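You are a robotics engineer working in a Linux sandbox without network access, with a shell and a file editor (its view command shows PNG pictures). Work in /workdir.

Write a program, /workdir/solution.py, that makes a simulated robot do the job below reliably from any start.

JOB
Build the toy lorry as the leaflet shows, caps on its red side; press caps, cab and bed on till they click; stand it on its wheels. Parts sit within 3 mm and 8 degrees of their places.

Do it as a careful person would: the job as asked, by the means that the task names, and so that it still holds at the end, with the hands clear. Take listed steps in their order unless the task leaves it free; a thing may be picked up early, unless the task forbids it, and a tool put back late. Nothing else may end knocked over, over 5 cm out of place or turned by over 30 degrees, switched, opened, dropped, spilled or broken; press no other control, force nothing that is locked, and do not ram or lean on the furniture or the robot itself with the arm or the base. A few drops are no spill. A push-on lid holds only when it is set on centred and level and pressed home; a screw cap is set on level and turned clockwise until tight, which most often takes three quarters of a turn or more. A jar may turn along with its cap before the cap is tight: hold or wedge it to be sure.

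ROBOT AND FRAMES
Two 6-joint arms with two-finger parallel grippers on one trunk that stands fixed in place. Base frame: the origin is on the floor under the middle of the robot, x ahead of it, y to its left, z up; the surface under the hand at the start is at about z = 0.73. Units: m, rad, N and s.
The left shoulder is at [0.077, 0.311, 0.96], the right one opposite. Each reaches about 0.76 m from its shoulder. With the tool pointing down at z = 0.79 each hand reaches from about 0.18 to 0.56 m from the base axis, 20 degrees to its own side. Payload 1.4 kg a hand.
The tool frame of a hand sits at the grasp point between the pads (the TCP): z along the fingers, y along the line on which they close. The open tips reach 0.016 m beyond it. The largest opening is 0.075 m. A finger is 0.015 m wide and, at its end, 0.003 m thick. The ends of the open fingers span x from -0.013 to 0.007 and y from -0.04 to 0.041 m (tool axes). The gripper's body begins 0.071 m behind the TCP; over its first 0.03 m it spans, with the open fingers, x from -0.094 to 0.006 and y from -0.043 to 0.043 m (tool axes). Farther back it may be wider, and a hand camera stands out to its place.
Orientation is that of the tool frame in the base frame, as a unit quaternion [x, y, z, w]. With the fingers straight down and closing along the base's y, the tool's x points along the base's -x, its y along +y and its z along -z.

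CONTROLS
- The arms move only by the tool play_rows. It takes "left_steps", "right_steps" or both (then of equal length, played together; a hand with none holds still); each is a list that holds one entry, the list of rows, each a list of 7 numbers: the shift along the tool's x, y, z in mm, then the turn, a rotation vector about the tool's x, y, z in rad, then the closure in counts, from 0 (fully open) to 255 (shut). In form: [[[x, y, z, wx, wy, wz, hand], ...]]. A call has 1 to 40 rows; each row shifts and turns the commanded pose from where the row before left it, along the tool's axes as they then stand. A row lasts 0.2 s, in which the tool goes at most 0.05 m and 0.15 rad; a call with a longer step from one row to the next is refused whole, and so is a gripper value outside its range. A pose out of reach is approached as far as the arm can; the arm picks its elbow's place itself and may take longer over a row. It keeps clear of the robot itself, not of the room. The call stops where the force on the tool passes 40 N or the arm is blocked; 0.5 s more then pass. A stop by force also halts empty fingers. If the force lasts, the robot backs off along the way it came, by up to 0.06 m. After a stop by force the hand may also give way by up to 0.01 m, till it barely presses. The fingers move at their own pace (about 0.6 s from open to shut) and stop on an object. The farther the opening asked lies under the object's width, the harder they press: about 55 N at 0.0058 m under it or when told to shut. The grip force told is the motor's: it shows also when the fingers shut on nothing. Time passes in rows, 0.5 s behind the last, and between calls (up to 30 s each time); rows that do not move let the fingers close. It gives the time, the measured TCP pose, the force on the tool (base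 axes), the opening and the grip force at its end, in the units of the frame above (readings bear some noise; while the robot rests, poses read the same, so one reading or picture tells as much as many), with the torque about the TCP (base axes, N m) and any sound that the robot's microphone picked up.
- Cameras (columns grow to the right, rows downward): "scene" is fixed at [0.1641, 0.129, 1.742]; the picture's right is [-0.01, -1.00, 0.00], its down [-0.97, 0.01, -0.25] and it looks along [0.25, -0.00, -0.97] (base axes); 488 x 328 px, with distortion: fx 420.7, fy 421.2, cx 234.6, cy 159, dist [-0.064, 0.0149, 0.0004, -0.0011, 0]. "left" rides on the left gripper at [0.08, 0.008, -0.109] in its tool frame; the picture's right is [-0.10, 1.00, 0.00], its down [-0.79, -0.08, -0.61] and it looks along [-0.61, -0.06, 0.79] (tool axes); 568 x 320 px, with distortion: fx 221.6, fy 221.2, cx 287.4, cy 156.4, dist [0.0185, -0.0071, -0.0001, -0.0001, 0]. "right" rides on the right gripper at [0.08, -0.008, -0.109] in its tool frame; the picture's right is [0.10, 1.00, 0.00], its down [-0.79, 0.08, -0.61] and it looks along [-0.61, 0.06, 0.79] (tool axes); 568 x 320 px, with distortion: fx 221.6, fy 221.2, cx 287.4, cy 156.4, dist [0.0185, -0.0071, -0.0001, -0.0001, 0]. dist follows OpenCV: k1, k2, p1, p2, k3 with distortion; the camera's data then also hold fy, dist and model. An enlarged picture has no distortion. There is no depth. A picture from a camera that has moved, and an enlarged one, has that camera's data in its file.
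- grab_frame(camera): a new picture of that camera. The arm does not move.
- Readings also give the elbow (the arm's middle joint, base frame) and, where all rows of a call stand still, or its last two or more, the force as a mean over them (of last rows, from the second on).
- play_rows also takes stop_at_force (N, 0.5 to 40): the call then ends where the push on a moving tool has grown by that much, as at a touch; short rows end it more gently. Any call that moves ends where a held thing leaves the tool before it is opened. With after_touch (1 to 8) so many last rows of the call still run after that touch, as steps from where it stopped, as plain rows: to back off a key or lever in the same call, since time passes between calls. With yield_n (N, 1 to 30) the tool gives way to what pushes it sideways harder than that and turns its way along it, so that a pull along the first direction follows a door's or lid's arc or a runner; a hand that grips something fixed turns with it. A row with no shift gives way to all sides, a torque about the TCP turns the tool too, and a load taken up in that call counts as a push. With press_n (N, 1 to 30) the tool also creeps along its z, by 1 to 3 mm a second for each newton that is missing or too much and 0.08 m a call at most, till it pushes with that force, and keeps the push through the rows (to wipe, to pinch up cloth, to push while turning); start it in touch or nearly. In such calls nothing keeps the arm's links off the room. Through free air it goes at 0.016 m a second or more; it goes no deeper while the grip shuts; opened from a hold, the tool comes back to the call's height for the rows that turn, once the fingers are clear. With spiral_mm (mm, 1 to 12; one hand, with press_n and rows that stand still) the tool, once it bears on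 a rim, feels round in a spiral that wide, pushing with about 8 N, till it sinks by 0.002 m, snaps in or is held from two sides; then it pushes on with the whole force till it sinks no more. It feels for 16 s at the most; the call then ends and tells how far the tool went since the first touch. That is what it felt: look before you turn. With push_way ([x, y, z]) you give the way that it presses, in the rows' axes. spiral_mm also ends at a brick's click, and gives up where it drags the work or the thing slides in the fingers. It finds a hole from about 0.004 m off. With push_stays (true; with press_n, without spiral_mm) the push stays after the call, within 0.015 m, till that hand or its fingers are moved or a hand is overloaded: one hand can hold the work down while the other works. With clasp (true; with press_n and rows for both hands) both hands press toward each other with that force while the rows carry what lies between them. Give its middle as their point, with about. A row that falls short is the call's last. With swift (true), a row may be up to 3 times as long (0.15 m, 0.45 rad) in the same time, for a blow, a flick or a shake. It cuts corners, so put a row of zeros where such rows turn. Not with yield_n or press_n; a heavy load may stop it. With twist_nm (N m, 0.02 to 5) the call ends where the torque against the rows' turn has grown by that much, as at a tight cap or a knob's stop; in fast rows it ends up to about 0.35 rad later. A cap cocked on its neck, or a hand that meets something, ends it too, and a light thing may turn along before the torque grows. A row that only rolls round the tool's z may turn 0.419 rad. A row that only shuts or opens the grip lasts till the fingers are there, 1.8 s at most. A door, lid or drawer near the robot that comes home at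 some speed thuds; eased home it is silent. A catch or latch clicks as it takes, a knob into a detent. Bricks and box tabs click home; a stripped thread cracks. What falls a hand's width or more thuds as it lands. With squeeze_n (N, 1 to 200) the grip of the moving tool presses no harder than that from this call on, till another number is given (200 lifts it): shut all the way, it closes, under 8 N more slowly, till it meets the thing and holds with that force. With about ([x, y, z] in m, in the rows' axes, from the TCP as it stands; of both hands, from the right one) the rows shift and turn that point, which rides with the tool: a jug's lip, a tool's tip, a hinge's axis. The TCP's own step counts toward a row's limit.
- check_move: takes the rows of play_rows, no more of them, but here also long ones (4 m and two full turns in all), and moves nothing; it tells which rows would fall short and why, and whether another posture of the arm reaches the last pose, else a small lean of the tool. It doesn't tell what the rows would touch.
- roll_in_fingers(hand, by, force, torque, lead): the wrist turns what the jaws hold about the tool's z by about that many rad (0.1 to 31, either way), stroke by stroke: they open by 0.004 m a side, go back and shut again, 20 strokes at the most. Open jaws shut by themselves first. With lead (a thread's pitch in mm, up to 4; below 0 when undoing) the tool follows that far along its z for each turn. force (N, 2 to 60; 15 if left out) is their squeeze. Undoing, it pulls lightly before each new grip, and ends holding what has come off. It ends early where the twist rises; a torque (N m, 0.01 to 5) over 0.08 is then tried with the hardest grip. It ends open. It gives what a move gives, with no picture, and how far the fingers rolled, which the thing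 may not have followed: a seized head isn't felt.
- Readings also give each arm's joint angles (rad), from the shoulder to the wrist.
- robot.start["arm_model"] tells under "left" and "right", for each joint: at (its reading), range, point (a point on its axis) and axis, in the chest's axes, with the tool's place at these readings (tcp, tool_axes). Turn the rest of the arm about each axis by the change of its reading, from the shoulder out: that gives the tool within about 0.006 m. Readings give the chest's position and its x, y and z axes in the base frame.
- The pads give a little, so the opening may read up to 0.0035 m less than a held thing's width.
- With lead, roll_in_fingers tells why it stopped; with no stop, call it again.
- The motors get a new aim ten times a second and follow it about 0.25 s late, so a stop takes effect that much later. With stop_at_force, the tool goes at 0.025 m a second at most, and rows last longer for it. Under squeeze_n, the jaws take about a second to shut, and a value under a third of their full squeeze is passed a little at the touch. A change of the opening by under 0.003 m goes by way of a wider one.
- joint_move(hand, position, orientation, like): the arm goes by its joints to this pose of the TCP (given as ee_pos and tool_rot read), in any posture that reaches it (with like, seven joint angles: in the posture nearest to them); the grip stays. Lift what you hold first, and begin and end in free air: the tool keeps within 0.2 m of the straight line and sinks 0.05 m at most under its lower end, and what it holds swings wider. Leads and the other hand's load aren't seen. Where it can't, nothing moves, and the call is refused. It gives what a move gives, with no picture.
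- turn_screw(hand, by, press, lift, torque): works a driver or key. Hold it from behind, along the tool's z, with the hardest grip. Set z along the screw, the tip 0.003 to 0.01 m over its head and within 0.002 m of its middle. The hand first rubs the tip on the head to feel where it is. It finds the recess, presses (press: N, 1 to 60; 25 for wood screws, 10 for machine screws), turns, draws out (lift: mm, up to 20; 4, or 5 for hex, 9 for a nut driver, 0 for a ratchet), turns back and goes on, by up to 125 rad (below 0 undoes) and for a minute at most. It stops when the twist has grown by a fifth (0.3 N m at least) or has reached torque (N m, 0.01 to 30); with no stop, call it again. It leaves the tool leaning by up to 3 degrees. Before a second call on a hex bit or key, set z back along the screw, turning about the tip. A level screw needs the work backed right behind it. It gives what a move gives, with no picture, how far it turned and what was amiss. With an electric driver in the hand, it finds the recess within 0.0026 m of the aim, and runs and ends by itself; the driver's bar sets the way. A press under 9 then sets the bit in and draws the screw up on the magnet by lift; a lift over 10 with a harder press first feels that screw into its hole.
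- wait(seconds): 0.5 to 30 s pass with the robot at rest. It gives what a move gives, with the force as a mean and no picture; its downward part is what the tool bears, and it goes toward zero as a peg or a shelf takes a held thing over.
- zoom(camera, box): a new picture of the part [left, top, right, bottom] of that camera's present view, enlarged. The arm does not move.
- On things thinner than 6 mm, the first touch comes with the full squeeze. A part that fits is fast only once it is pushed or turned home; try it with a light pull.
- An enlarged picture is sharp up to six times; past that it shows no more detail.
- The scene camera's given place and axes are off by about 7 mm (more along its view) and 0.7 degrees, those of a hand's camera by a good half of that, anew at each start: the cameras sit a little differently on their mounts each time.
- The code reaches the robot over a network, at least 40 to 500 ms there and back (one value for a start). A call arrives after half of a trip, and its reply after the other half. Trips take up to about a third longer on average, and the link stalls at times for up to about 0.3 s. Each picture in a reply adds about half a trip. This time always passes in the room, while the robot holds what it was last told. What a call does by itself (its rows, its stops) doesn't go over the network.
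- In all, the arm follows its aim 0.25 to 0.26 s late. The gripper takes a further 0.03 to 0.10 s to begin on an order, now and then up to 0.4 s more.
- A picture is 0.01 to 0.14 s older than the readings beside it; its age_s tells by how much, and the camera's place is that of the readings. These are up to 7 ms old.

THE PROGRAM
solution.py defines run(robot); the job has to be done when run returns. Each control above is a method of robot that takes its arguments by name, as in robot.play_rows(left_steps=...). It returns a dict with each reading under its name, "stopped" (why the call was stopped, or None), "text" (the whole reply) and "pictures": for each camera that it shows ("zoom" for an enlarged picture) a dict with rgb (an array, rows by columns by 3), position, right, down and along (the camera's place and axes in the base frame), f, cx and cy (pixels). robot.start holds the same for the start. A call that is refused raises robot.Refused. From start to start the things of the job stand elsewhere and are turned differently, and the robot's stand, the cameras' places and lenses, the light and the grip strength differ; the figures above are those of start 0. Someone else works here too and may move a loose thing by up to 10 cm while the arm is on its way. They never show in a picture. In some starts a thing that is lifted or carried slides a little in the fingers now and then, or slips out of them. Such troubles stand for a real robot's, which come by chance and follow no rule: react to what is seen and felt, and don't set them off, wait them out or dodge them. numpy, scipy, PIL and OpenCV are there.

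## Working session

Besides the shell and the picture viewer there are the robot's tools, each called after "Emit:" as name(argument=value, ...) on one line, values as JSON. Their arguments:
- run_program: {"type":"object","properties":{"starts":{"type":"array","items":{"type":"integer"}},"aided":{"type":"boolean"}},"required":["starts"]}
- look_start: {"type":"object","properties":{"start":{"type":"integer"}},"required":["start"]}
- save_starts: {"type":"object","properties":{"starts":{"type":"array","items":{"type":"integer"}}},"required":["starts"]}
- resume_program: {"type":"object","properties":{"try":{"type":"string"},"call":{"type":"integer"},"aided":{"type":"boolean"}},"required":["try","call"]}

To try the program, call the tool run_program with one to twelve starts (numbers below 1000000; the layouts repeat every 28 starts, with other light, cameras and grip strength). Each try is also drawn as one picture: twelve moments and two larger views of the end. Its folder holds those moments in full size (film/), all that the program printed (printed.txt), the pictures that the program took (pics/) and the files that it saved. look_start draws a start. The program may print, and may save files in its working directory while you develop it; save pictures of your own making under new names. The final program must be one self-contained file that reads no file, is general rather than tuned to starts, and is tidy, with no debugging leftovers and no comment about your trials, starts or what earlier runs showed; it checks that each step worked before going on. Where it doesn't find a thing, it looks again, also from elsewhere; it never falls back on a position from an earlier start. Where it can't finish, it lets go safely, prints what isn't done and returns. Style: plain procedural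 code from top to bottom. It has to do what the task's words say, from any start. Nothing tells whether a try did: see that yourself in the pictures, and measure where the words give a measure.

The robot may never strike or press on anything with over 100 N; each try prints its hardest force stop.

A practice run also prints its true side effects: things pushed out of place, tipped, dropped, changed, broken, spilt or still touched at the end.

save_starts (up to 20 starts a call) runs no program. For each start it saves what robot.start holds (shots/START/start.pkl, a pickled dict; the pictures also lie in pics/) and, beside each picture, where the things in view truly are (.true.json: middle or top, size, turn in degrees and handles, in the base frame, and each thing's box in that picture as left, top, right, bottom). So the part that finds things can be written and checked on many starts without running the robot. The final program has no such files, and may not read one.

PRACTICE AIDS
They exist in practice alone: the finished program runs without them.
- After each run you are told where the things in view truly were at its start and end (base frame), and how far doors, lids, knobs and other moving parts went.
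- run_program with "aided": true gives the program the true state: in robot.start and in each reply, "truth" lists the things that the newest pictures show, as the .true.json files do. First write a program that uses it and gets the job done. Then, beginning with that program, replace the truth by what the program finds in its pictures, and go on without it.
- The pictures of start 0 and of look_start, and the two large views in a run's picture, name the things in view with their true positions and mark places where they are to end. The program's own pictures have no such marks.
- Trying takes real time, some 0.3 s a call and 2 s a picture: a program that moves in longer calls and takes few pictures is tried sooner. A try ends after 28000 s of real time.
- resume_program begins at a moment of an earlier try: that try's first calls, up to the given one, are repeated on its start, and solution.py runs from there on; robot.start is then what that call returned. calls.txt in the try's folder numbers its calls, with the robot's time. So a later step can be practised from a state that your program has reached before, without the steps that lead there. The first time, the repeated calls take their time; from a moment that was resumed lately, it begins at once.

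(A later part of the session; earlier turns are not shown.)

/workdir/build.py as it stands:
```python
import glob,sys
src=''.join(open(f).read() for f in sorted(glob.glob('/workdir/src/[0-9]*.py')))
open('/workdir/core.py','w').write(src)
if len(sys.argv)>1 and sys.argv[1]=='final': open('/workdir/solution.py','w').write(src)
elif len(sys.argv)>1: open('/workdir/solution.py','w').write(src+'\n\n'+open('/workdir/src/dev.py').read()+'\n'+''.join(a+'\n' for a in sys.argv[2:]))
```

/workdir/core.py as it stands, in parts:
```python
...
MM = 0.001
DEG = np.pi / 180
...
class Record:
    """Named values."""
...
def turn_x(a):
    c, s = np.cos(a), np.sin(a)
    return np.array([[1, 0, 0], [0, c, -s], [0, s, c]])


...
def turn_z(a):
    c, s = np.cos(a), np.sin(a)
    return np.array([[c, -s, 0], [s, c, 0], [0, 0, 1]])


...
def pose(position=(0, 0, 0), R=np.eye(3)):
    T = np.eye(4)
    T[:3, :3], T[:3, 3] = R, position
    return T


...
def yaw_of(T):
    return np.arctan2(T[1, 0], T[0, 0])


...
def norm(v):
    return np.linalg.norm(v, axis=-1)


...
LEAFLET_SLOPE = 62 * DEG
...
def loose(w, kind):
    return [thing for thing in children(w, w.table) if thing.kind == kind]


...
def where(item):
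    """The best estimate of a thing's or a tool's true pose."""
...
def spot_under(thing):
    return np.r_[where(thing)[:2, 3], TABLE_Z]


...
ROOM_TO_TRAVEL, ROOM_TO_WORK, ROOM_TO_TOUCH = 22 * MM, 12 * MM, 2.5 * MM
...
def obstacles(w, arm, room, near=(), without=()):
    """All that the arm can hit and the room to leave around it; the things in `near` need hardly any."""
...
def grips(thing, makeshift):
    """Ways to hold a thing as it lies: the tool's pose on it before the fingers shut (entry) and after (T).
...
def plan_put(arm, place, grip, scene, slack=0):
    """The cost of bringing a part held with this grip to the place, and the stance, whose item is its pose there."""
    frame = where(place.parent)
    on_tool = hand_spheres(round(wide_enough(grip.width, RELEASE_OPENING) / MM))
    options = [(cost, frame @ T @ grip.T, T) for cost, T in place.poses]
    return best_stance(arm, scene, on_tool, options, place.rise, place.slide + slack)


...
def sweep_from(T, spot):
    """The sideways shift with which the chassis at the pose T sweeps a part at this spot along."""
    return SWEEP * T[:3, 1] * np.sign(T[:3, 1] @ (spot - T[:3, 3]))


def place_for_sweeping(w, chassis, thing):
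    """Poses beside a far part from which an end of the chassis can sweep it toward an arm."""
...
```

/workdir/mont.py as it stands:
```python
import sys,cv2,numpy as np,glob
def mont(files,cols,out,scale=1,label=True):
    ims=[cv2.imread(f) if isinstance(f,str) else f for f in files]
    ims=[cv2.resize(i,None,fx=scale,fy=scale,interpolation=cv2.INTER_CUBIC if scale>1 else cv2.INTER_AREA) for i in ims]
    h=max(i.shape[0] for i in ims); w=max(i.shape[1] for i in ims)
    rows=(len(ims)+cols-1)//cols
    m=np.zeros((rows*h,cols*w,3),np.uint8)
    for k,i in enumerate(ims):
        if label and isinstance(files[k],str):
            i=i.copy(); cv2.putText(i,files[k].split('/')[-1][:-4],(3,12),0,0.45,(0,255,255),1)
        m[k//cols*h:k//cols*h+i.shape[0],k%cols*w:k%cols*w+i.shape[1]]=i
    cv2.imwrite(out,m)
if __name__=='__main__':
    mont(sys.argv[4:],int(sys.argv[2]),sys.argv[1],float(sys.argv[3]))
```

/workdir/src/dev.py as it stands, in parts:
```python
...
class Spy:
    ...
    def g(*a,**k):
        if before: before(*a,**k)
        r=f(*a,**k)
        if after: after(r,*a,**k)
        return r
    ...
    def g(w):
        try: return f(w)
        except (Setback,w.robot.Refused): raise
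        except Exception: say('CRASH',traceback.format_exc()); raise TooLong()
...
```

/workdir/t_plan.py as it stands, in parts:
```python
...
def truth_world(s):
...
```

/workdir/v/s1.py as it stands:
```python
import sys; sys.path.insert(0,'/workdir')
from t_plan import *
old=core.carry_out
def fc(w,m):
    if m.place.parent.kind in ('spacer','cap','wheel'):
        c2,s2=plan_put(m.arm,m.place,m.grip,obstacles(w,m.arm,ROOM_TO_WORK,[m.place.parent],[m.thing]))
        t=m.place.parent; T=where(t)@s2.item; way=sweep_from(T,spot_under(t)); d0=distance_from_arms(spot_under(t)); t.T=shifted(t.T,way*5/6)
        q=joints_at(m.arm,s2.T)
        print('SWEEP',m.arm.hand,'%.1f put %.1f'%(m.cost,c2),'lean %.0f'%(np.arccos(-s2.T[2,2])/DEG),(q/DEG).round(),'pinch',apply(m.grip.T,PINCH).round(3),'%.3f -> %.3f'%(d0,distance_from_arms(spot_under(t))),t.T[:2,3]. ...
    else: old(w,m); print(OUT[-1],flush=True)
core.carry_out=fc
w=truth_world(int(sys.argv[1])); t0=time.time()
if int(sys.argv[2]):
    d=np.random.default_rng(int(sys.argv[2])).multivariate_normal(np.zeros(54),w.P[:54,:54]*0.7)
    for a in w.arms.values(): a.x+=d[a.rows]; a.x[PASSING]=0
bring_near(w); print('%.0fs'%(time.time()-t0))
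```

```bash
cd /workdir && cat > v/s3.py <<'E'
import sys; sys.path.insert(0,'/workdir')
from t_plan import *
w=truth_world(20)
def near(kind,p): return min(loose(w,kind),key=lambda t:norm(t.T[:2,3]-p))
near('wheel',(0.64,0)).T[:2,3]=(0.35,-0.12); near('wheel',(0.62,-0.12)).T[:2,3]=(0.5,0); near('spacer',(0.739,0.075)).T[:2,3]=(0.701,0.107)
ch=loose(w,'chassis')[0]; t=near('spacer',(0.75,-0.026)); print(where(loose(w,'leaflet')[0])[:3,3])
for p in ((0.751,-0.026),(0.726,-0.069)):
    t.T[:2,3]=p; P=place_for_sweeping(w,ch,t); print(p,len(P.poses))
    for c,T in P.poses:
        M=where(t)@T
        if abs(yaw_of(M))>np.pi/2: continue
        res=[]
        for arm in w.arms.values():
            sc=obstacles(w,arm,ROOM_TO_WORK,[t],[ch])
            res.append(min((plan_put(arm,Record(**{**P.__dict__,'poses':[(0,T)]}),g,sc)[0]+g.cost,round(np.arccos(-g.T[2,2])/DEG)) for g in grips(ch,False)))
        if min(res)[0]<99: print('  %.1f'%c,'yaw %.0f'%(yaw_of(M)/DEG),M[:2,3].round(3),(sweep_from(M,spot_under(t))[:2]/MM).round(),[(round(float(a),1),b) for a,b in res])
E
python3 v/s3.py
```

```text
[ 0.644 -0.205  0.73 ]
(0.751, -0.026) 4
  5.6 yaw -30 [0.713 0.039] [-30. -52.] [(5.2, 54), (inf, 0)]
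(0.726, -0.069) 0
```

```bash
cd /workdir && python3 - <<'E'
s=open('v/s1.py').read()
s=s.replace("if int(sys.argv[2]):","if sys.argv[1]=='20': loose(w,'leaflet')[0].T=pose((0.698,-0.183,0),turn_z(-139*DEG)@turn_x(LEAFLET_SLOPE)); print(where(loose(w,'leaflet')[0])[:3,1])\nif int(sys.argv[2]):")
open('v/s1.py','w').write(s)
E
export OMP_NUM_THREADS=1; (python3 v/s1.py 20 0 > v/o0.txt 2>&1 ) & (python3 v/s1.py 20 3 > v/o1.txt 2>&1); wait; cat v/o0.txt v/o1.txt
```

```text
[ 0.308 -0.354  0.883]
whe>T(0.35,-0.12):R6/l30
whe>T(0.50,0.00):L15/l45
SWEEP right 22.6 put 6.2 lean 52 [ 17.  83.  35.  15. -25. -22.] pinch [-0.06   0.     0.011] 0.715 -> 0.669 [0.701 0.107]
SWEEP right 23.9 put 14.3 lean 40 [ 12.  79.  36.  29. -18. -23.] pinch [-0.06   0.     0.011] 0.743 -> 0.719 [0.719 0.012]
cha>T(0.42,-0.22):R35/l10
SWEEP left 17.2 put 14.2 lean 40 [-21.  79.  36.  25.  -0.  -1.] pinch [0.    0.    0.011] 0.719 -> 0.694 [ 0.702 -0.035]
SWEEP left 13.0 put 3.6 lean 40 [-16.  75.  44.  27.  21.  27.] pinch [-0.06   0.     0.011] 0.694 -> 0.647 [ 0.663 -0.067]
41s
[ 0.308 -0.354  0.883]
whe>T(0.35,-0.12):R9/l30
whe>T(0.50,0.00):L20/l45
SWEEP right 27.3 put 10.4 lean 52 [ 18.  75.  55.   3. -25. -21.] pinch [-0.06   0.     0.011] 0.715 -> 0.669 [0.701 0.107]
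SWEEP right 27.8 put 16.8 lean 45 [ 11.  67.  66.   6. -20. -21.] pinch [-0.06   0.     0.011] 0.743 -> 0.719 [0.719 0.012]
cha>T(0.42,-0.22):R41/l20
SWEEP left 22.0 put 17.3 lean 45 [-22.  66.  69.   0.  -1.  -1.] pinch [0.    0.    0.011] 0.719 -> 0.694 [ 0.702 -0.035]
SWEEP left 17.8 put 7.0 lean 45 [-16.  64.  72.   5.  23.  25.] pinch [-0.06   0.     0.011] 0.694 -> 0.647 [ 0.663 -0.067]
61s
```

```bash
cd /workdir && python3 build.py dev && python3 -c "import ast;ast.parse(open('solution.py').read())" && cp core.py v/core_038.py && cp src/dev.py v/dev_038.py
```

```text
(no output)
```

Emit:
run_program(starts=[20,23,24,41,43,36,46,39], aided=true)

```text
start 20: the program ran to its end; ended at 1071 s after 714 calls; force stops 0; side effects: none; picture: runs/038_start20/film.png
truly, at the start (base frame, m): lorry chassis middle [0.404, -0.313, 0.742], turned 44.0 degrees; steel axle middle [0.576, -0.06, 0.799], turned -135.0 degrees; toy wheel middle [0.64, -0.005, 0.737], turned -69.0 degrees; short spacer middle [0.531, 0.079, 0.737], turned 10.0 degrees; toy wheel middle [0.623, -0.122, 0.737], turned -100.0 degrees; steel axle middle [0.499, -0.138, 0.799], turned -135.0 degrees; toy wheel middle [0.484, 0.16, 0.737], turned 22.0 degrees; short spacer middle [0.739, 0.075, 0.737], turned -65.0 degrees; toy wheel middle [0.67, 0.328, 0.737], turned -118.0 degrees; short spacer middle [0.751, -0.026, 0.737], turned 143.0 degrees; red cap middle [0.361, -0.249, 0.737], turned 19.0 degrees; lorry cab middle [0.397, 0.006, 0.755], turned 10.0 degrees; load bed middle [0.263, -0.303, 0.744], turned -118.0 degrees; leaflet middle [0.751, -0.229, 0.863], turned -139.0 degrees
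truly, at the end (base frame, m): lorry chassis middle [0.297, -0.124, 0.758], turned 0.0 degrees; steel axle middle [0.352, -0.125, 0.755], turned 180.0 degrees; toy wheel middle [0.242, -0.081, 0.756], turned 180.0 degrees; short spacer middle [0.352, -0.095, 0.755], turned 0.0 degrees; toy wheel middle [0.352, -0.081, 0.756], turned 180.0 degrees; short spacer middle [0.242, -0.095, 0.755], turned 0.0 degrees; steel axle middle [0.242, -0.124, 0.755], turned 180.0 degrees; toy wheel middle [0.242, -0.168, 0.756], turned 0.0 degrees; short spacer middle [0.352, -0.154, 0.755], turned 179.0 degrees; toy wheel middle [0.351, -0.169, 0.756], turned 180.0 degrees; short spacer middle [0.242, -0.154, 0.755], turned 0.0 degrees; red cap middle [0.351, -0.183, 0.755], turned 179.0 degrees; red cap middle [0.242, -0.182, 0.756], turned 0.0 degrees; lorry cab middle [0.35, -0.124, 0.789], turned 0.0 degrees; load bed middle [0.264, -0.124, 0.778], turned 179.0 degrees
Setback: the cap is not where it was.
The lorry is built and stands on its wheels.

start 23: the program ran to its end; ended at 959 s after 629 calls; force stops 0; side effects: none; picture: runs/038_start23/film.png
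truly, at the start (base frame, m): lorry chassis middle [0.489, -0.263, 0.742], turned 3.0 degrees; steel axle middle [0.5, 0.115, 0.799], turned -90.0 degrees; toy wheel middle [0.329, -0.135, 0.737], turned 101.0 degrees; short spacer middle [0.397, 0.455, 0.737], turned -79.0 degrees; toy wheel middle [0.321, 0.226, 0.737], turned 160.0 degrees; short spacer middle [0.226, 0.191, 0.737], turned -114.0 degrees; steel axle middle [0.5, 0.005, 0.799], turned -90.0 degrees; toy wheel middle [0.556, 0.288, 0.737], turned 69.0 degrees; short spacer middle [0.535, 0.113, 0.737], turned 130.0 degrees; toy wheel middle [0.411, 0.178, 0.737], turned 94.0 degrees; short spacer middle [0.579, -0.056, 0.737], turned -19.0 degrees; red cap middle [0.282, -0.205, 0.737], turned -157.0 degrees; red cap middle [0.416, -0.127, 0.737], turned 47.0 degrees; lorry cab middle [0.409, -0.429, 0.755], turned -63.0 degrees; load bed middle [0.302, -0.302, 0.744], turned 81.0 degrees
truly, at the end (base frame, m): lorry chassis middle [0.35, 0.004, 0.758], turned 90.0 degrees; steel axle middle [0.35, 0.059, 0.755], turned -90.0 degrees; toy wheel middle [0.305, -0.05, 0.756], turned 89.0 degrees; short spacer middle [0.379, -0.051, 0.755], turned -91.0 degrees; toy wheel middle [0.394, 0.059, 0.756], turned 90.0 degrees; short spacer middle [0.38, 0.059, 0.755], turned 90.0 degrees; steel axle middle [0.349, -0.051, 0.755], turned -91.0 degrees; toy wheel middle [0.393, -0.051, 0.756], turned 89.0 degrees; short spacer middle [0.32, 0.06, 0.755], turned 90.0 degrees; toy wheel middle [0.306, 0.06, 0.756], turned 90.0 degrees; short spacer middle [0.32, -0.05, 0.755], turned -90.0 degrees; red cap middle [0.407, -0.051, 0.755], turned 90.0 degrees; red cap middle [0.408, 0.059, 0.755], turned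 90.0 degrees; lorry cab middle [0.35, 0.057, 0.789], turned 90.0 degrees; load bed middle [0.35, -0.029, 0.778], turned 89.0 degrees
Setback: the chassis has slipped out of the fingers.
The lorry is built and stands on its wheels.

start 24: the program ran to its end; ended at 738 s after 518 calls; force stops 0; side effects: none; picture: runs/038_start24/film.png
truly, at the start (base frame, m): lorry chassis middle [0.345, -0.043, 0.742], turned -102.0 degrees; steel axle middle [0.45, 0.015, 0.799], turned -90.0 degrees; toy wheel middle [0.246, 0.316, 0.737], turned 146.0 degrees; short spacer middle [0.198, -0.168, 0.737], turned 164.0 degrees; toy wheel middle [0.244, -0.022, 0.737], turned -13.0 degrees; short spacer middle [0.521, 0.185, 0.737], turned -78.0 degrees; steel axle middle [0.45, -0.095, 0.799], turned -90.0 degrees; toy wheel middle [0.398, 0.265, 0.737], turned -107.0 degrees; short spacer middle [0.412, 0.151, 0.737], turned 75.0 degrees; toy wheel middle [0.354, 0.103, 0.737], turned 159.0 degrees; short spacer middle [0.429, 0.375, 0.737], turned 41.0 degrees; red cap middle [0.415, -0.175, 0.737], turned -127.0 degrees; red cap middle [0.324, -0.318, 0.737], turned -30.0 degrees; lorry cab middle [0.262, -0.334, 0.755], turned 91.0 degrees; load bed middle [0.549, -0.245, 0.744], turned -108.0 degrees
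truly, at the end (base frame, m): lorry chassis middle [0.299, 0.004, 0.758], turned 90.0 degrees; steel axle middle [0.299, 0.059, 0.755], turned -90.0 degrees; toy wheel middle [0.343, 0.059, 0.756], turned -90.0 degrees; short spacer middle [0.329, 0.059, 0.755], turned 90.0 degrees; toy wheel middle [0.255, -0.051, 0.756], turned 90.0 degrees; short spacer middle [0.269, 0.059, 0.755], turned -90.0 degrees; steel axle middle [0.299, -0.051, 0.755], turned -90.0 degrees; toy wheel middle [0.343, -0.051, 0.756], turned -90.0 degrees; short spacer middle [0.269, -0.051, 0.755], turned 90.0 degrees; toy wheel middle [0.255, 0.059, 0.756], turned 90.0 degrees; short spacer middle [0.329, -0.051, 0.755], turned -90.0 degrees; red cap middle [0.357, -0.051, 0.755], turned -90.0 degrees; red cap middle [0.358, 0.059, 0.755], turned 90.0 degrees; lorry cab middle [0.299, 0.057, 0.789], turned 90.0 degrees; load bed middle [0.299, -0.029, 0.778], turned -90.0 degrees
The lorry is built and stands on its wheels.

start 41: the program ran to its end; ended at 1290 s after 819 calls; force stops 0; side effects: none; picture: runs/038_start41/film.png
truly, at the start (base frame, m): lorry chassis middle [0.492, 0.143, 0.742], turned -132.0 degrees; steel axle middle [0.45, -0.035, 0.799], turned -90.0 degrees; toy wheel middle [0.37, 0.238, 0.737], turned -11.0 degrees; short spacer middle [0.623, 0.23, 0.737], turned 90.0 degrees; toy wheel middle [0.304, -0.035, 0.737], turned -104.0 degrees; short spacer middle [0.318, 0.339, 0.737], turned -167.0 degrees; steel axle middle [0.45, -0.145, 0.799], turned -90.0 degrees; toy wheel middle [0.201, 0.007, 0.737], turned -176.0 degrees; short spacer middle [0.285, -0.099, 0.737], turned -148.0 degrees; toy wheel middle [0.361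, 0.124, 0.737], turned -132.0 degrees; short spacer middle [0.411, 0.018, 0.737], turned -177.0 degrees; red cap middle [0.367, -0.349, 0.737], turned 73.0 degrees; red cap middle [0.359, -0.13, 0.737], turned 50.0 degrees; lorry cab middle [0.304, -0.233, 0.755], turned -62.0 degrees; load bed middle [0.51, -0.361, 0.744], turned 151.0 degrees; leaflet middle [0.693, -0.036, 0.863], turned -94.0 degrees
truly, at the end (base frame, m): lorry chassis middle [0.31, 0.024, 0.758], turned -120.0 degrees; steel axle middle [0.283, -0.023, 0.755], turned 60.0 degrees; toy wheel middle [0.3, 0.094, 0.756], turned -120.0 degrees; short spacer middle [0.312, 0.087, 0.755], turned -120.0 degrees; toy wheel middle [0.376, 0.05, 0.756], turned -120.0 degrees; short spacer middle [0.257, -0.009, 0.755], turned -120.0 degrees; steel axle middle [0.338, 0.072, 0.755], turned 60.0 degrees; toy wheel middle [0.245, -0.002, 0.756], turned 60.0 degrees; short spacer middle [0.364, 0.057, 0.755], turned -120.0 degrees; toy wheel middle [0.321, -0.045, 0.756], turned -120.0 degrees; short spacer middle [0.309, -0.038, 0.755], turned -120.0 degrees; red cap middle [0.232, 0.005, 0.755], turned -120.0 degrees; red cap middle [0.287, 0.101, 0.755], turned -120.0 degrees; lorry cab middle [0.284, -0.022, 0.789], turned -120.0 degrees; load bed middle [0.327, 0.053, 0.778], turned 60.0 degrees
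Setback: the chassis is not where it stood.
Setback: no chassis is to be seen.
Setback: the chassis is not where it stood.
The lorry is built and stands on its wheels.

start 43: the program ran to its end; ended at 2282 s after 1250 calls; force stops 0; side effects: none; picture: runs/038_start43/film.png
truly, at the start (base frame, m): lorry chassis middle [0.345, 0.061, 0.742], turned 98.0 degrees; steel axle middle [0.6, 0.165, 0.799], turned -90.0 degrees; toy wheel middle [0.513, 0.471, 0.737], turned 42.0 degrees; short spacer middle [0.344, 0.174, 0.737], turned -61.0 degrees; toy wheel middle [0.457, 0.334, 0.737], turned -57.0 degrees; short spacer middle [0.528, 0.299, 0.737], turned 4.0 degrees; steel axle middle [0.6, 0.055, 0.799], turned -90.0 degrees; toy wheel middle [0.415, 0.246, 0.737], turned 107.0 degrees; short spacer middle [0.437, 0.185, 0.737], turned 130.0 degrees; toy wheel middle [0.715, 0.384, 0.737], turned -45.0 degrees; short spacer middle [0.39, 0.35, 0.737], turned 135.0 degrees; red cap middle [0.323, -0.059, 0.737], turned -8.0 degrees; red cap middle [0.602, -0.093, 0.737], turned 55.0 degrees; lorry cab middle [0.549, -0.069, 0.755], turned -99.0 degrees; load bed middle [0.482, 0.079, 0.744], turned 114.0 degrees
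truly, at the end (base frame, m): lorry chassis middle [0.426, 0.172, 0.758], turned -121.0 degrees; steel axle middle [0.398, 0.125, 0.755], turned 59.0 degrees; toy wheel middle [0.417, 0.242, 0.756], turned -89.0 degrees; short spacer middle [0.429, 0.235, 0.755], turned 59.0 degrees; toy wheel middle [0.436, 0.103, 0.756], turned 60.0 degrees; short spacer middle [0.424, 0.11, 0.755], turned 59.0 degrees; toy wheel middle [0.492, 0.197, 0.756], turned -121.0 degrees; short spacer middle [0.48, 0.205, 0.755], turned -120.0 degrees; toy wheel middle [0.361, 0.147, 0.756], turned 60.0 degrees; short spacer middle [0.373, 0.14, 0.755], turned -121.0 degrees; red cap middle [0.404, 0.249, 0.755], turned -120.0 degrees; red cap middle [0.348, 0.155, 0.755], turned -121.0 degrees; lorry cab middle [0.502, -0.051, 0.753], turned -129.0 degrees; load bed middle [0.373, 0.0, 0.744], turned 149.0 degrees
Setback: the cab does not show under the fingers.
Setback: the cab does not show under the fingers.
Setback: the cab does not show under the fingers.
Setback: no cab is to be seen.
Setback: no cab is to be seen.

start 36: the program ran to its end; ended at 857 s after 594 calls; force stops 0; side effects: none; picture: runs/038_start36/film.png
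truly, at the start (base frame, m): lorry chassis middle [0.499, -0.071, 0.742], turned -164.0 degrees; steel axle middle [0.65, 0.065, 0.799], turned -90.0 degrees; toy wheel middle [0.583, 0.233, 0.737], turned 107.0 degrees; short spacer middle [0.416, 0.414, 0.737], turned 90.0 degrees; toy wheel middle [0.726, 0.086, 0.737], turned -104.0 degrees; short spacer middle [0.46, 0.24, 0.737], turned -13.0 degrees; steel axle middle [0.65, -0.045, 0.799], turned -90.0 degrees; toy wheel middle [0.471, 0.093, 0.737], turned 16.0 degrees; short spacer middle [0.51, 0.182, 0.737], turned 107.0 degrees; toy wheel middle [0.46, 0.309, 0.737], turned -50.0 degrees; short spacer middle [0.599, 0.161, 0.737], turned -140.0 degrees; red cap middle [0.413, 0.066, 0.737], turned 79.0 degrees; red cap middle [0.583, -0.171, 0.737], turned -178.0 degrees; lorry cab middle [0.44, -0.457, 0.755], turned -149.0 degrees; load bed middle [0.519, -0.28, 0.744], turned 21.0 degrees
truly, at the end (base frame, m): lorry chassis middle [0.473, 0.001, 0.758], turned -91.0 degrees; steel axle middle [0.472, -0.054, 0.755], turned 89.0 degrees; toy wheel middle [0.516, -0.055, 0.756], turned -91.0 degrees; short spacer middle [0.444, 0.056, 0.755], turned -91.0 degrees; toy wheel middle [0.43, 0.056, 0.756], turned 89.0 degrees; short spacer middle [0.442, -0.054, 0.755], turned 87.0 degrees; steel axle middle [0.474, 0.056, 0.755], turned 89.0 degrees; toy wheel middle [0.518, 0.055, 0.756], turned -91.0 degrees; short spacer middle [0.502, -0.055, 0.755], turned -91.0 degrees; toy wheel middle [0.428, -0.054, 0.756], turned 89.0 degrees; short spacer middle [0.504, 0.055, 0.755], turned -91.0 degrees; red cap middle [0.414, -0.053, 0.755], turned -91.0 degrees; red cap middle [0.416, 0.057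, 0.755], turned 89.0 degrees; lorry cab middle [0.472, -0.052, 0.789], turned -91.0 degrees; load bed middle [0.474, 0.034, 0.778], turned 89.0 degrees
The lorry is built and stands on its wheels.

start 46: the program ran to its end; ended at 928 s after 522 calls; force stops 0; side effects: none; picture: runs/038_start46/film.png
truly, at the start (base frame, m): lorry chassis middle [0.395, -0.018, 0.742], turned 7.0 degrees; steel axle middle [0.55, -0.035, 0.799], turned -90.0 degrees; toy wheel middle [0.576, 0.222, 0.737], turned 12.0 degrees; short spacer middle [0.712, 0.174, 0.737], turned 56.0 degrees; toy wheel middle [0.388, -0.228, 0.737], turned -177.0 degrees; short spacer middle [0.621, 0.022, 0.737], turned -91.0 degrees; steel axle middle [0.55, -0.145, 0.799], turned -90.0 degrees; toy wheel middle [0.446, 0.142, 0.737], turned -147.0 degrees; toy wheel middle [0.414, 0.312, 0.737], turned 149.0 degrees; short spacer middle [0.425, 0.07, 0.737], turned -57.0 degrees; red cap middle [0.544, -0.267, 0.737], turned 123.0 degrees; red cap middle [0.492, -0.36, 0.737], turned 136.0 degrees; lorry cab middle [0.473, -0.137, 0.755], turned 92.0 degrees; load bed middle [0.31, -0.356, 0.744], turned -62.0 degrees
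truly, at the end (base frame, m): lorry chassis middle [0.403, 0.03, 0.758], turned -120.0 degrees; toy wheel middle [0.393, 0.1, 0.756], turned 59.0 degrees; short spacer middle [0.349, -0.002, 0.755], turned -120.0 degrees; toy wheel middle [0.468, 0.055, 0.756], turned 60.0 degrees; short spacer middle [0.406, 0.092, 0.755], turned 59.0 degrees; steel axle middle [0.431, 0.077, 0.755], turned 59.0 degrees; toy wheel middle [0.413, -0.039, 0.756], turned 60.0 degrees; toy wheel middle [0.337, 0.005, 0.756], turned 82.0 degrees; short spacer middle [0.456, 0.062, 0.755], turned 59.0 degrees; red cap middle [0.38, 0.107, 0.756], turned -121.0 degrees; red cap middle [0.324, 0.012, 0.755], turned 144.0 degrees; lorry cab middle [0.376, -0.016, 0.789], turned -120.0 degrees; load bed middle [0.42, 0.058, 0.778], turned 60.0 degrees
The lorry is built and stands on its wheels.

start 39: the program ran to its end; ended at 793 s after 557 calls; force stops 0; side effects: none; picture: runs/038_start39/film.png
truly, at the start (base frame, m): lorry chassis middle [0.375, 0.002, 0.742], turned 58.0 degrees; steel axle middle [0.555, 0.081, 0.799], turned -45.0 degrees; toy wheel middle [0.511, -0.23, 0.737], turned -128.0 degrees; short spacer middle [0.548, 0.162, 0.737], turned 88.0 degrees; toy wheel middle [0.213, 0.19, 0.737], turned -145.0 degrees; steel axle middle [0.633, 0.004, 0.799], turned -45.0 degrees; toy wheel middle [0.406, -0.121, 0.737], turned -105.0 degrees; short spacer middle [0.456, 0.124, 0.737], turned 170.0 degrees; toy wheel middle [0.337, 0.134, 0.737], turned 64.0 degrees; short spacer middle [0.369, 0.333, 0.737], turned 176.0 degrees; red cap middle [0.697, -0.33, 0.737], turned 163.0 degrees; red cap middle [0.629, -0.099, 0.737], turned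 -18.0 degrees; lorry cab middle [0.508, -0.025, 0.755], turned -22.0 degrees; load bed middle [0.775, -0.241, 0.744], turned 60.0 degrees
truly, at the end (base frame, m): lorry chassis middle [0.477, -0.097, 0.758], turned 30.0 degrees; steel axle middle [0.525, -0.069, 0.755], turned -150.0 degrees; toy wheel middle [0.451, -0.163, 0.756], turned -150.0 degrees; short spacer middle [0.415, -0.099, 0.755], turned 30.0 degrees; toy wheel middle [0.546, -0.108, 0.756], turned -150.0 degrees; short spacer middle [0.54, -0.095, 0.755], turned -150.0 degrees; steel axle middle [0.43, -0.125, 0.755], turned -150.0 degrees; toy wheel middle [0.408, -0.087, 0.756], turned -150.0 degrees; short spacer middle [0.51, -0.044, 0.755], turned 30.0 degrees; toy wheel middle [0.503, -0.031, 0.756], turned 30.0 degrees; short spacer middle [0.445, -0.151, 0.755], turned 30.0 degrees; red cap middle [0.554, -0.12, 0.755], turned 30.0 degrees; red cap middle [0.459, -0.176, 0.755], turned -150.0 degrees; lorry cab middle [0.523, -0.071, 0.789], turned 30.0 degrees; load bed middle [0.449, -0.114, 0.778], turned 29.0 degrees; small enamel tin middle [0.389, 0.658, 0.766], turned -45.0 degrees
The lorry is built and stands on its wheels.
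```

```bash
cd /workdir; grep -n "STEP\|SETBACK\|STOPPED\|HEARD\|MOVE\|PICK cab\|NOTICED cab" runs/038_start43/log.txt | cut -c1-170 | tail -50
```

```text
1:   3     3 STEP 0 g cpu 0
4:  36    49 STEP 1 bring_near cpu 13
5:  36    49 STEP 2 fit_on_axle wheel 0 0.0 cpu 21
6:  36    49 MOVE cost 4.7 ('wheel', 'axle') cpu 3
26:  69   127 STEP 3 fit_on_axle wheel 1 0.0 cpu 29
27:  69   127 MOVE cost 3.6 ('wheel', 'axle') cpu 2
47: 104   185 STEP 4 fit_on_axle spacer 0 0.014 cpu 36
48: 104   185 MOVE cost 4.2 ('spacer', 'axle') cpu 5
68: 140   247 STEP 5 fit_on_axle spacer 1 0.014 cpu 46
69: 140   247 MOVE cost 2.3 ('spacer', 'axle') cpu 2
89: 169   293 STEP 6 fit_chassis 0.028 cpu 52
90: 169   293 MOVE cost 21.5 ('chassis', 'jig') cpu 1
110: 202   350 STEP 7 fit_on_axle spacer 0 0.07200000000000001 cpu 60
111: 202   350 MOVE cost 4.3 ('spacer', 'axle') cpu 2
132: 236   404 STEP 8 fit_on_axle spacer 1 0.07200000000000001 cpu 67
133: 236   404 MOVE cost 2.4 ('spacer', 'axle') cpu 1
153: 268   452 STEP 9 fit_on_axle wheel 0 0.08600000000000001 cpu 72
154: 268   452 MOVE cost 4.2 ('wheel', 'axle') cpu 1
174: 297   497 STEP 10 fit_on_axle wheel 1 0.08600000000000001 cpu 77
175: 297   497 MOVE cost 5.7 ('wheel', 'axle') cpu 0
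196: 333   550 STEP 11 fit_on_axle cap 0 0.1015 cpu 82
197: 333   550 MOVE cost 4.2 ('cap', 'axle') cpu 2
213: 364   596 HEARD heard: snap
218: 369   604 STEP 12 fit_on_axle cap 1 0.1015 cpu 88
219: 369   604 MOVE cost 22.5 ('cap', 'table') cpu 2
234: 399   665 MOVE cost 3.0 ('cap', 'axle') cpu 1
237: 403   677 NOTICED cab [516.4 -44.1  -0. ] [-0.  0.  1.] 33 (0.73, 0.22, 0.77)
252: 431   717 HEARD heard: snap
255: 436   724 STEP 13 stand_lorry cpu 100
257: 437   724 MOVE cost -1.0 ('bed', 'table') cpu 19
272: 465   787 MOVE cost 25.7 ('chassis', 'table') cpu 9
297: 495   848 STEP 14 fit_on_deck cab cpu 137
303: 541   946 NOTICED cab [503.7 -48.1  -0. ] [-0. -0.  1.] 34 (0.7, 0.48, 1.0)
305: 546   953 MOVE cost 5.0 ('cab', 'chassis') cpu 0
306: 546   953 PICK cab right [504.4 -47.3 730. ] up [ 0. -0.  1.] dir 42 gripcost 0.0 w46
310: 553   971 SETBACK the cab does not show under the fingers
316: 625  1113 NOTICED cab [517.5 -46.2   0. ] [-0.  0.  1.] 1 (0.73, 0.05, 0.63)
317: 650  1160 NOTICED cab [501.9 -52.   -0. ] [-0.  0.  1.] 1 (0.79, 0.53, 0.62)
319: 651  1160 MOVE cost 21.9 ('cab', 'table') cpu 2
320: 651  1160 PICK cab left [502.5 -52.  730. ] up [-0.  0.  1.] dir 17 gripcost 3.0 w60
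324: 658  1180 SETBACK the cab does not show under the fingers
350: 791  1428 NOTICED cab [502.3 -51.7  -0. ] [0. 0. 1.] 1 (0.74, 0.55, 0.6)
353: 810  1458 MOVE cost 23.6 ('cab', 'table') cpu 2
354: 810  1458 PICK cab right [503.1 -49.6 730. ] up [-0.  0.  1.] dir 14 gripcost 3.0 w60
358: 816  1472 SETBACK the cab does not show under the fingers
368: 840  1509 NOTICED cab [501.5 -49.1  -0. ] [-0.  0.  1.] 1 (0.75, 0.07, 0.71)
385: 994  1791 SETBACK no cab is to be seen
399:1165  2107 SETBACK no cab is to be seen
```

```bash
cd /workdir && awk '/STEP 13/{f=1} f' runs/038_start41/log.txt | cut -c1-210 | head -120
```

```text
 398   620 STEP 13 stand_lorry cpu 104
 399   620  look_for chassis True [ 0.3 -9.4 67.7] cha+0.95/1.8 cap+1.00/1.6 whe+1.00/1.4 cap+0.92/0.8
 399   620 MOVE cost 27.8 ('chassis', 'table') cpu 5
 399   620 PICK chassis left [459.3 -89.5 797.6] up [-0. -1.  0.] dir 105.0 gripcost 1.7 w44
 402   636  at lean 90 q [-67.  64.  91. -66. -74.  90.] | jig+1.00/1.9 cha+0.93/0.9 whe+0.97/0.6 cap+0.93/0.8 whe+0.93/1.1 whe+1.00/0.8 cap+0.95/0.3
 403   636  check True tool z 144 | jig+0.99/1.3 cha+0.90/1.2 whe+0.92/0.4 whe+1.00/0.4 cap+1.00/0.6 whe+0.97/0.1 spa+1.00/0.2 whe+1.00/0.6 cap+1.00/0.4
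 405   640  check True tool z 109 | jig+0.99/0.7 cha+0.88/1.5 spa+1.00/0.2 whe+0.93/1.1 cap+1.00/0.7 whe+0.92/0.7 spa+0.89/0.3 spa+1.00/0.1 whe+0.99/0.7 cap+1.00/0.2
 407   643  check True tool z 66 | jig+0.99/0.7 cha+0.95/0.6 whe+0.97/0.3 spa+1.00/0.1 spa+1.00/0.1 whe+0.88/0.8 spa+1.00/0.2 spa+1.00/0.1 whe+0.99/0.9 cap+1.00/0.5
 409   646  check True tool z 70 | jig+0.95/0.8 cha+0.97/0.7 spa+1.00/0.1 whe+1.00/0.7 spa+1.00/0.1 spa+1.00/0.4 whe+1.00/0.3 cap+1.00/0.2
 410   648  settled 1 [-1.2 -0.5  0.6]
 411   648  check True tool z 68 | jig+0.91/0.9 cha+0.97/0.5 spa+1.00/0.2 whe+0.99/0.5 spa+1.00/0.1 spa+1.00/0.1 whe+0.97/0.5 cap+1.00/0.3
 411   648  settled 0 [-0.9  0.4 -0.3]
 413   651  height 4.7 of 0.0 side [-0.   0.3] turn [ 0.3 -0.  -0.2] F [ 1.5 -2.4 -4.3]
 413   651  height 4.7 of 0.0 side [-0.   0.3] turn [ 0.3 -0.  -0.2] F [ 1.5 -2.4 -4.3]
 414   652  height 11.2 of 0.0 side [0.2 0.5] turn [ 0.3  0.4 -0. ] F [ 0.3 -1.8 -3.8]
 414   652  height 11.2 of 0.0 side [0.2 0.5] turn [ 0.3  0.4 -0. ] F [ 0.3 -1.8 -3.8]
 415   654  height 17.1 of 0.0 side [1.  0.3] turn [ 0.1 -0.2  0. ] F [ 0.1 -1.3 -3.3]
 415   654  height 17.1 of 0.0 side [1.  0.3] turn [ 0.1 -0.2  0. ] F [ 0.1 -1.3 -3.3]
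 417   656 NUDGED wheel [-0.7  0.2 -1.6 -0.1  0.2  0.2] 0.99/4.7 -> 0.99/4.8
 417   656  held 43.6 [ 0.5 -0.2 -1.7] [ 0.1  0.  -0.3] (0.79, 0.35, 0.62)
 417   656 PUT chassis on table
 420   667  at lean 10 q [-33.  29. 111.  38.  14. -92.] | jig+1.00/1.1 cha+1.00/1.8 whe+1.00/1.3 spa+0.90/0.3 spa+1.00/0.1 whe+1.00/2.0 cap-0.64/1.1
 423   670  in h32 miss [-0.  -0.4  1.5]  | jig+1.00/0.6 cha+0.99/1.1 whe+1.00/1.4 spa+0.85/0.6 spa+1.00/0.1 whe+1.00/1.5 cap-0.50/0.8
 425   673  in h10 miss [ 1.9 -1.3  1.4]  | jig+1.00/1.4 cha+0.98/0.8 whe+1.00/1.4 spa-0.58/0.0 spa+0.67/0.6 whe+1.00/1.4 cap-0.58/1.1
 427   676  push 0 F [-0.1  0.5  1.3] at 
 430   681  look_for chassis True [323.5  48.2  15.6] jig+1.00/0.7 cha+1.00/0.8 whe+1.00/0.4 whe+1.00/0.9 spa-0.56/0.1 spa-0.64/0.2 whe+0.98/1.3 cap+1.00/0.5
 430   681 STEP 14 fit_on_deck cab cpu 115
 430   681 MOVE cost 2.4 ('cab', 'chassis') cpu 0
 430   681 PICK cab right [ 304.7 -234.1  730. ] up [-0. -0.  1.] dir 250 gripcost 0.0 w46
 434   692  at lean 10 q [  19.    2.  132.   46.  -11. -101.] | cab+0.54/1.1 jig+1.00/0.7 whe+0.95/1.3 whe+0.88/0.3
 435   692  check True tool z 120 | cab+0.49/0.9
 437   695  check True tool z 83 | cab+0.51/0.9
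 439   698  check True tool z 40 | cab+0.50/1.0
 441   701  settled 2 [0.1 0.7 0.7]
 442   701  check True tool z 36 | cab+0.47/1.0
 442   701  settled 0 [ 1.2 -0.4  0.8]
 445   706  held 45.4 [ 0.4  0.  -0.5] [ 0.   0.  -0.2] (0.95, 2.46, 0.72)
 445   706 PUT cab on chassis
 447   710  at lean 10 q [53. 30. 98. 41. -3. -9.] | cab+0.97/0.5 jig+1.00/0.9 cha+0.96/0.9 whe+0.88/1.7 whe+1.00/0.8
 450   713  in h29 miss [1.5 1.1 3. ]  err[ 1.  -1.   0.6] tilt0/0 | cab+1.00/0.6 cha+1.00/0.5 whe+0.98/1.0 whe+0.98/0.6 cap+1.00/0.5
 452   715  in h18 miss [-1.7 -0.4 -0.1]  err[ 0.3 -0.5 -0.3] tilt0/0 | cab+1.00/0.5 cha+1.00/0.5 whe+0.98/0.2 whe+0.99/0.4 cap+1.00/0.3
 454   717  in h12 miss [-1.2  0.3 -0.2]  err[ 0.8 -1.2 -0.2] tilt0/0 | cab+0.99/0.3 cha+1.00/0.9 whe+0.98/1.3 whe+0.95/0.6 cap+1.00/0.2
 456   720  settled 2 [0.9 0.3 0.7]
 457   722 HEARD heard: snap
 458   723  push 0 F [-0.2 -0.3  2.1] at [49.8  1.4 18.5]
 459   724  push 0 F [-0.1  1.9  2.6] at 
 462   729 STEP 15 fit_on_deck bed cpu 119
 462   729 MOVE cost 1.3 ('bed', 'chassis') cpu 0
 462   729 PICK bed right [ 512.4 -358.7  729.9] up [-0. -0.  1.] dir 0 gripcost 0.0 w54
 465   735  at lean 20 q [-8. 37. 90. 30.  6. 19.] | bed+1.00/2.9
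 466   735  check True tool z 98 | bed+1.00/1.8
 468   739  check True tool z 60 | bed+1.00/2.1
 470   741  check True tool z 33 | bed+1.00/1.5
 473   745  settled 3 [-0.7  0.8  0.3]
 474   745  check True tool z 31 | bed+1.00/2.0
 474   745  settled 0 [-1.5 -1.  -0.5]
 477   750  held 52.9 [ 1.4 -0.1  0.2] [ 0.2  0.1 -0.2] (1.0, 1.24, 0.88)
 477   750 PUT bed on chassis
 479   754 SLID bed [ 1.2  0.1 -0.3 -0.1  3.3 -0. ] 0.73/2.3 -> 0.99/0.5
 479   754  at lean 20 q [53. 40. 81. 36. -4. -8.] | bed+0.99/0.5
 482   758 SLID bed [ 1.1  0.1 -0.9 -0.3  2.8  0.1] 0.72/3.9 -> 0.96/0.6
 482   758  in h29 miss [ -7.1 -10.  -22.9]  err[ 7.9 21.7  1.4] tilt1/0 | bed+0.96/0.6 whe-0.43/3.3 whe-0.18/0.8 cap-0.00/0.1
 482   758 SETBACK the chassis is not where it stood
 483   760  push 0 F [0.5 0.2 1.1] at [-47.7   3.7  71.3]
 484   762 PUT bed on table
 486   766  at lean 26 q [ 21.  16. 129.  30.  24.  78.] | bed+0.89/1.6
 489   769  in h32 miss [0.2 2.4 0.9]  | bed+0.97/0.6
 491   771  in h10 miss [-1.7 -0.5  0.1]  | bed+1.00/0.8
 493   775  push 0 F [-1.   0.5  2.9] at 
 505   796  look_for chassis False [ 0. -9. 68.] jig+0.98/0.9 bed+0.95/0.5 whe-0.36/2.6
 507   799 NOTICED cap [272.4  85.7  -0. ] [0. 0. 1.] 1 (0.83, 0.01, 1.0)
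 507   799 NOTICED cap [214.6 -15.5  -0. ] [0. 0. 1.] 1 (0.92, 0.03, 1.0)
 510   799 NOTICED cap [214.5 -15.8   0. ] [-0. -0.  1.] 1 (0.73, 0.03, 1.0)
 514   807 NOTICED cab [270.6 -52.3   0. ] [-0.  0.  1.] 1 (0.76, 0.16, 1.0)
 521   820 NOTICED cap [202.5 -24.8  -0. ] [-0. -0.  1.] 1 (0.75, 0.03, 1.0)
 526   828 NOTICED cap [270.3  85.2  -0. ] [-0.  0.  1.] 1 (0.92, 0.03, 1.0)
 537   852 NOTICED spacer [307.6  65.5  -0.1] [0. 0. 1.] 1 (0.83, 0.03, 1.0)
 553   877 NOTICED spacer [243.1 -39.8  -0.1] [0. 0. 1.] 1 (0.83, 0.02, 1.0)
 557   885 NOTICED cap [223.7 -23.7   0. ] [-0. -0.  1.] 1 (0.92, 0.01, 1.0)
 571   906 NOTICED spacer [350.4  63.9  -0.1] [-0.  0.  1.] 1 (0.75, 0.03, 1.0)
 577   917 NOTICED cap [274.5  66.4  -0. ] [-0. -0.  1.] 1 (0.92, 0.02, 1.0)
 596   945 NOTICED spacer [715.2 512.6  -0.1] [ 0. -0.  1.] 1 (0.83, 0.04, 1.0)
 610   966 NOTICED spacer [ 137.3 -763.1   -0.1] [0. 0. 1.] 1 (0.75, 0.02, 1.0)
 620   977 NOTICED cap [274.8  60.8   0. ] [-0.  0.  1.] 1 (0.75, 0.01, 1.0)
 620   977 NOTICED spacer [276.4  36.6  -0.1] [-0. -0.  1.] 1 (0.73, 0.02, 0.92)
 631   991 NOTICED cab [270.8 -17.1   0. ] [ 0. -0.  1.] 1 (0.72, 0.22, 0.92)
 631   991 NOTICED spacer [350.5  47.7  -0.1] [ 0. -0.  1.] 1 (0.75, 0.04, 1.0)
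 656  1026 NOTICED cap [204.  -48.5   0. ] [0. 0. 1.] 1 (0.75, 0.02, 1.0)
 680  1063 NOTICED spacer [207.9 -20.3  -0.1] [-0. -0.  1.] 1 (0.75, 0.04, 1.0)
 687  1068 SEARCHED chassis 1 calls 182 jig125(450,-89) lea0(592,-30 up[0. 1. 0.]) bed88(351,-226) spa4(138,-764)
 687  1068 SETBACK no chassis is to be seen
 696  1087  look_for chassis False [ 0. -9. 68.] jig+1.00/0.7 bed+0.98/0.3 whe-0.13/4.9
 698  1091 NOTICED cap [271.8  86.3  -0. ] [0. 0. 1.] 1 (0.83, 0.01, 1.0)
 698  1091 NOTICED cap [214.5 -14.7  -0. ] [0. 0. 1.] 1 (1.0, 0.02, 1.0)
 701  1091 NOTICED cap [214.5 -15.2   0. ] [ 0. -0.  1.] 1 (0.79, 0.01, 1.0)
 705  1098 NOTICED cab [270.4 -51.4   0. ] [-0.  0.  1.] 1 (0.75, 0.21, 1.0)
 715  1118 NOTICED cap [270.3  85.2  -0. ] [-0.  0.  1.] 1 (1.0, 0.04, 1.0)
 727  1142 NOTICED chassis [302.3   9.9  15.5] [0. 0. 1.] 1 (0.75, 0.58, 0.88)
 727  1142 NOTICED spacer [250.2 -32.5  -0.1] [ 0. -0.  1.] 1 (0.8, 0.02, 0.62)
 728  1142 SHOVED chassis [11.4  0.   0.2] 0.74/0.4 -> 0.88/0.6
 729  1142 SEARCHED chassis 1 calls 33 jig142(450,-89) lea0(592,-30 up[0. 1. 0.]) bed94(351,-226) cab3(270,-52) cha3(297,-0)
 730  1142  look_for chassis True [296.8  -0.1  15.5] jig+0.98/0.2 cha+0.99/0.3 whe+1.00/0.4 spa+0.73/0.3 spa+0.75/0.1 whe-0.51/0.9 whe+1.00/0.6 spa+0.78/0.5 whe+0.70/1.3 cap+1.00/0.4 cab+1.00/0.8
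 730  1142 MOVE cost 2.2 ('bed', 'chassis') cpu 0
 730  1142 PICK bed right [ 350.7 -225.9  730.2] up [-0. -0.  1.] dir 0 gripcost 0.0 w54
 734  1156  at lean 20 q [ 18.  14. 127.  34.  18.  75.] | bed+1.00/0.6
 735  1156  check True tool z 90 | bed+0.99/1.1
 737  1159  check True tool z 60 | bed+1.00/1.9
 739  1162  check True tool z 36 | bed+1.00/1.4
 741  1164  settled 2 [-1.2  0.1  0.8]
 742  1164  check True tool z 30 | bed+1.00/1.4
 742  1164  settled 0 [0.  0.4 0.7]
 745  1169  held 52.9 [-1.1  0.  -2.4] [ 0. -0.  0.] (1.0, 0.89, 0.87)
 745  1169 PUT bed on chassis
 747  1174 SLID bed [ 1.   0.1 -0.2 -0.1  2.3 -0. ] 0.81/1.7 -> 1.00/0.5
 747  1174  at lean 20 q [ 53.  28. 102.  28.  -4.  -9.] | bed+1.00/0.5
 748  1174 SLID bed [-0.1 -0.1 -0.7  0.2 -0.8  0. ] 0.97/3.2 -> 0.95/0.4
 750  1178 SLID bed [ 3.6  0.1 -2.3 -0.2 11.8 -0. ] 0.12/0.4 -> 0.99/1.6
 750  1178  in h29 miss [ -8.1 -13.4 -14.8]  err[ 8.7 20.2 -0. ] tilt9/0 | bed+0.99/1.6 whe-0.33/3.6 whe-0.07/1.1 cap-0.00/0.0
 750  1178 SETBACK the chassis is not where it stood
 751  1181  push 0 F [ 0.1 -0.2  2.1] at [-44.5   3.   62.1]
```

```bash
cd /workdir && ls runs/038_start41/o047*.jpg runs/038_start41/o048*.jpg runs/038_start41/o07[45]*.jpg; python3 mont.py v/m.jpg 3 0.8 runs/038_start41/o0479.jpg runs/038_start41/o0480.jpg runs/038_start41/o0482.jpg runs/038_start41/o0747.jpg runs/038_start41/o0748.jpg runs/038_start41/o0750.jpg; grep -A22 "^478 \|^481 " runs/038_start41/texts.txt | grep -v "^left" | cut -c1-400 | head -50
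```

```text
runs/038_start41/o0470.jpg
runs/038_start41/o0474.jpg
runs/038_start41/o0477.jpg
runs/038_start41/o0479.jpg
runs/038_start41/o0480.jpg
runs/038_start41/o0482.jpg
runs/038_start41/o0486.jpg
runs/038_start41/o0487.jpg
runs/038_start41/o0489.jpg
runs/038_start41/o0742.jpg
runs/038_start41/o0745.jpg
runs/038_start41/o0747.jpg
runs/038_start41/o0748.jpg
runs/038_start41/o0750.jpg
runs/038_start41/o0754.jpg
runs/038_start41/o0755.jpg
runs/038_start41/o0757.jpg
runs/038_start41/o0759.jpg
478 play_rows {} t: 754.1
right_ee_pos: [0.3467, 0.0892, 0.8486]
right_tool_rot: [-0.505, 0.839, 0.107, 0.173]
right_contact_force: [-1.2, -1.3, 2.7]
right_moment: [-0.12, 0.17, -0.03]
right_width: 0.0529
right_grip_force: 54.0
right_joint angles: [0.925, 0.691, 0.0, 1.429, 0.616, 1.503, -0.145]
right_elbow: [0.1728, -0.1501, 1.1631]
right joints allow a turn about the tool's z of: [2.269, -1.92]
chest position: [0.0002, -0.0001, 0.9601]
chest axes: [[1.0, 0.0, 0.0], [0.0, 1.0, 0.0], [0.0, 0.0, 1.0]]
481 play_rows {} t: 757.7
right_ee_pos: [0.3493, 0.0966, 0.8503]
right_tool_rot: [-0.499, 0.831, 0.126, 0.211]
right_contact_force: [1.8, 0.7, 7.9]
right_moment: [-0.29, 0.39, 0.01]
right_width: 0.0529
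right_grip_force: 53.4
right_joint angles: [0.929, 0.648, 0.0, 1.518, 0.483, 1.499, -0.136]
right_elbow: [0.1671, -0.1562, 1.1709]
right joints allow a turn about the tool's z of: [2.269, -1.92]
chest position: [0.0001, -0.0001, 0.9601]
chest axes: [[1.0, 0.0, 0.0001], [0.0, 1.0, 0.0], [-0.0001, 0.0, 1.0]]
483 play_rows {} t: 760.4
```

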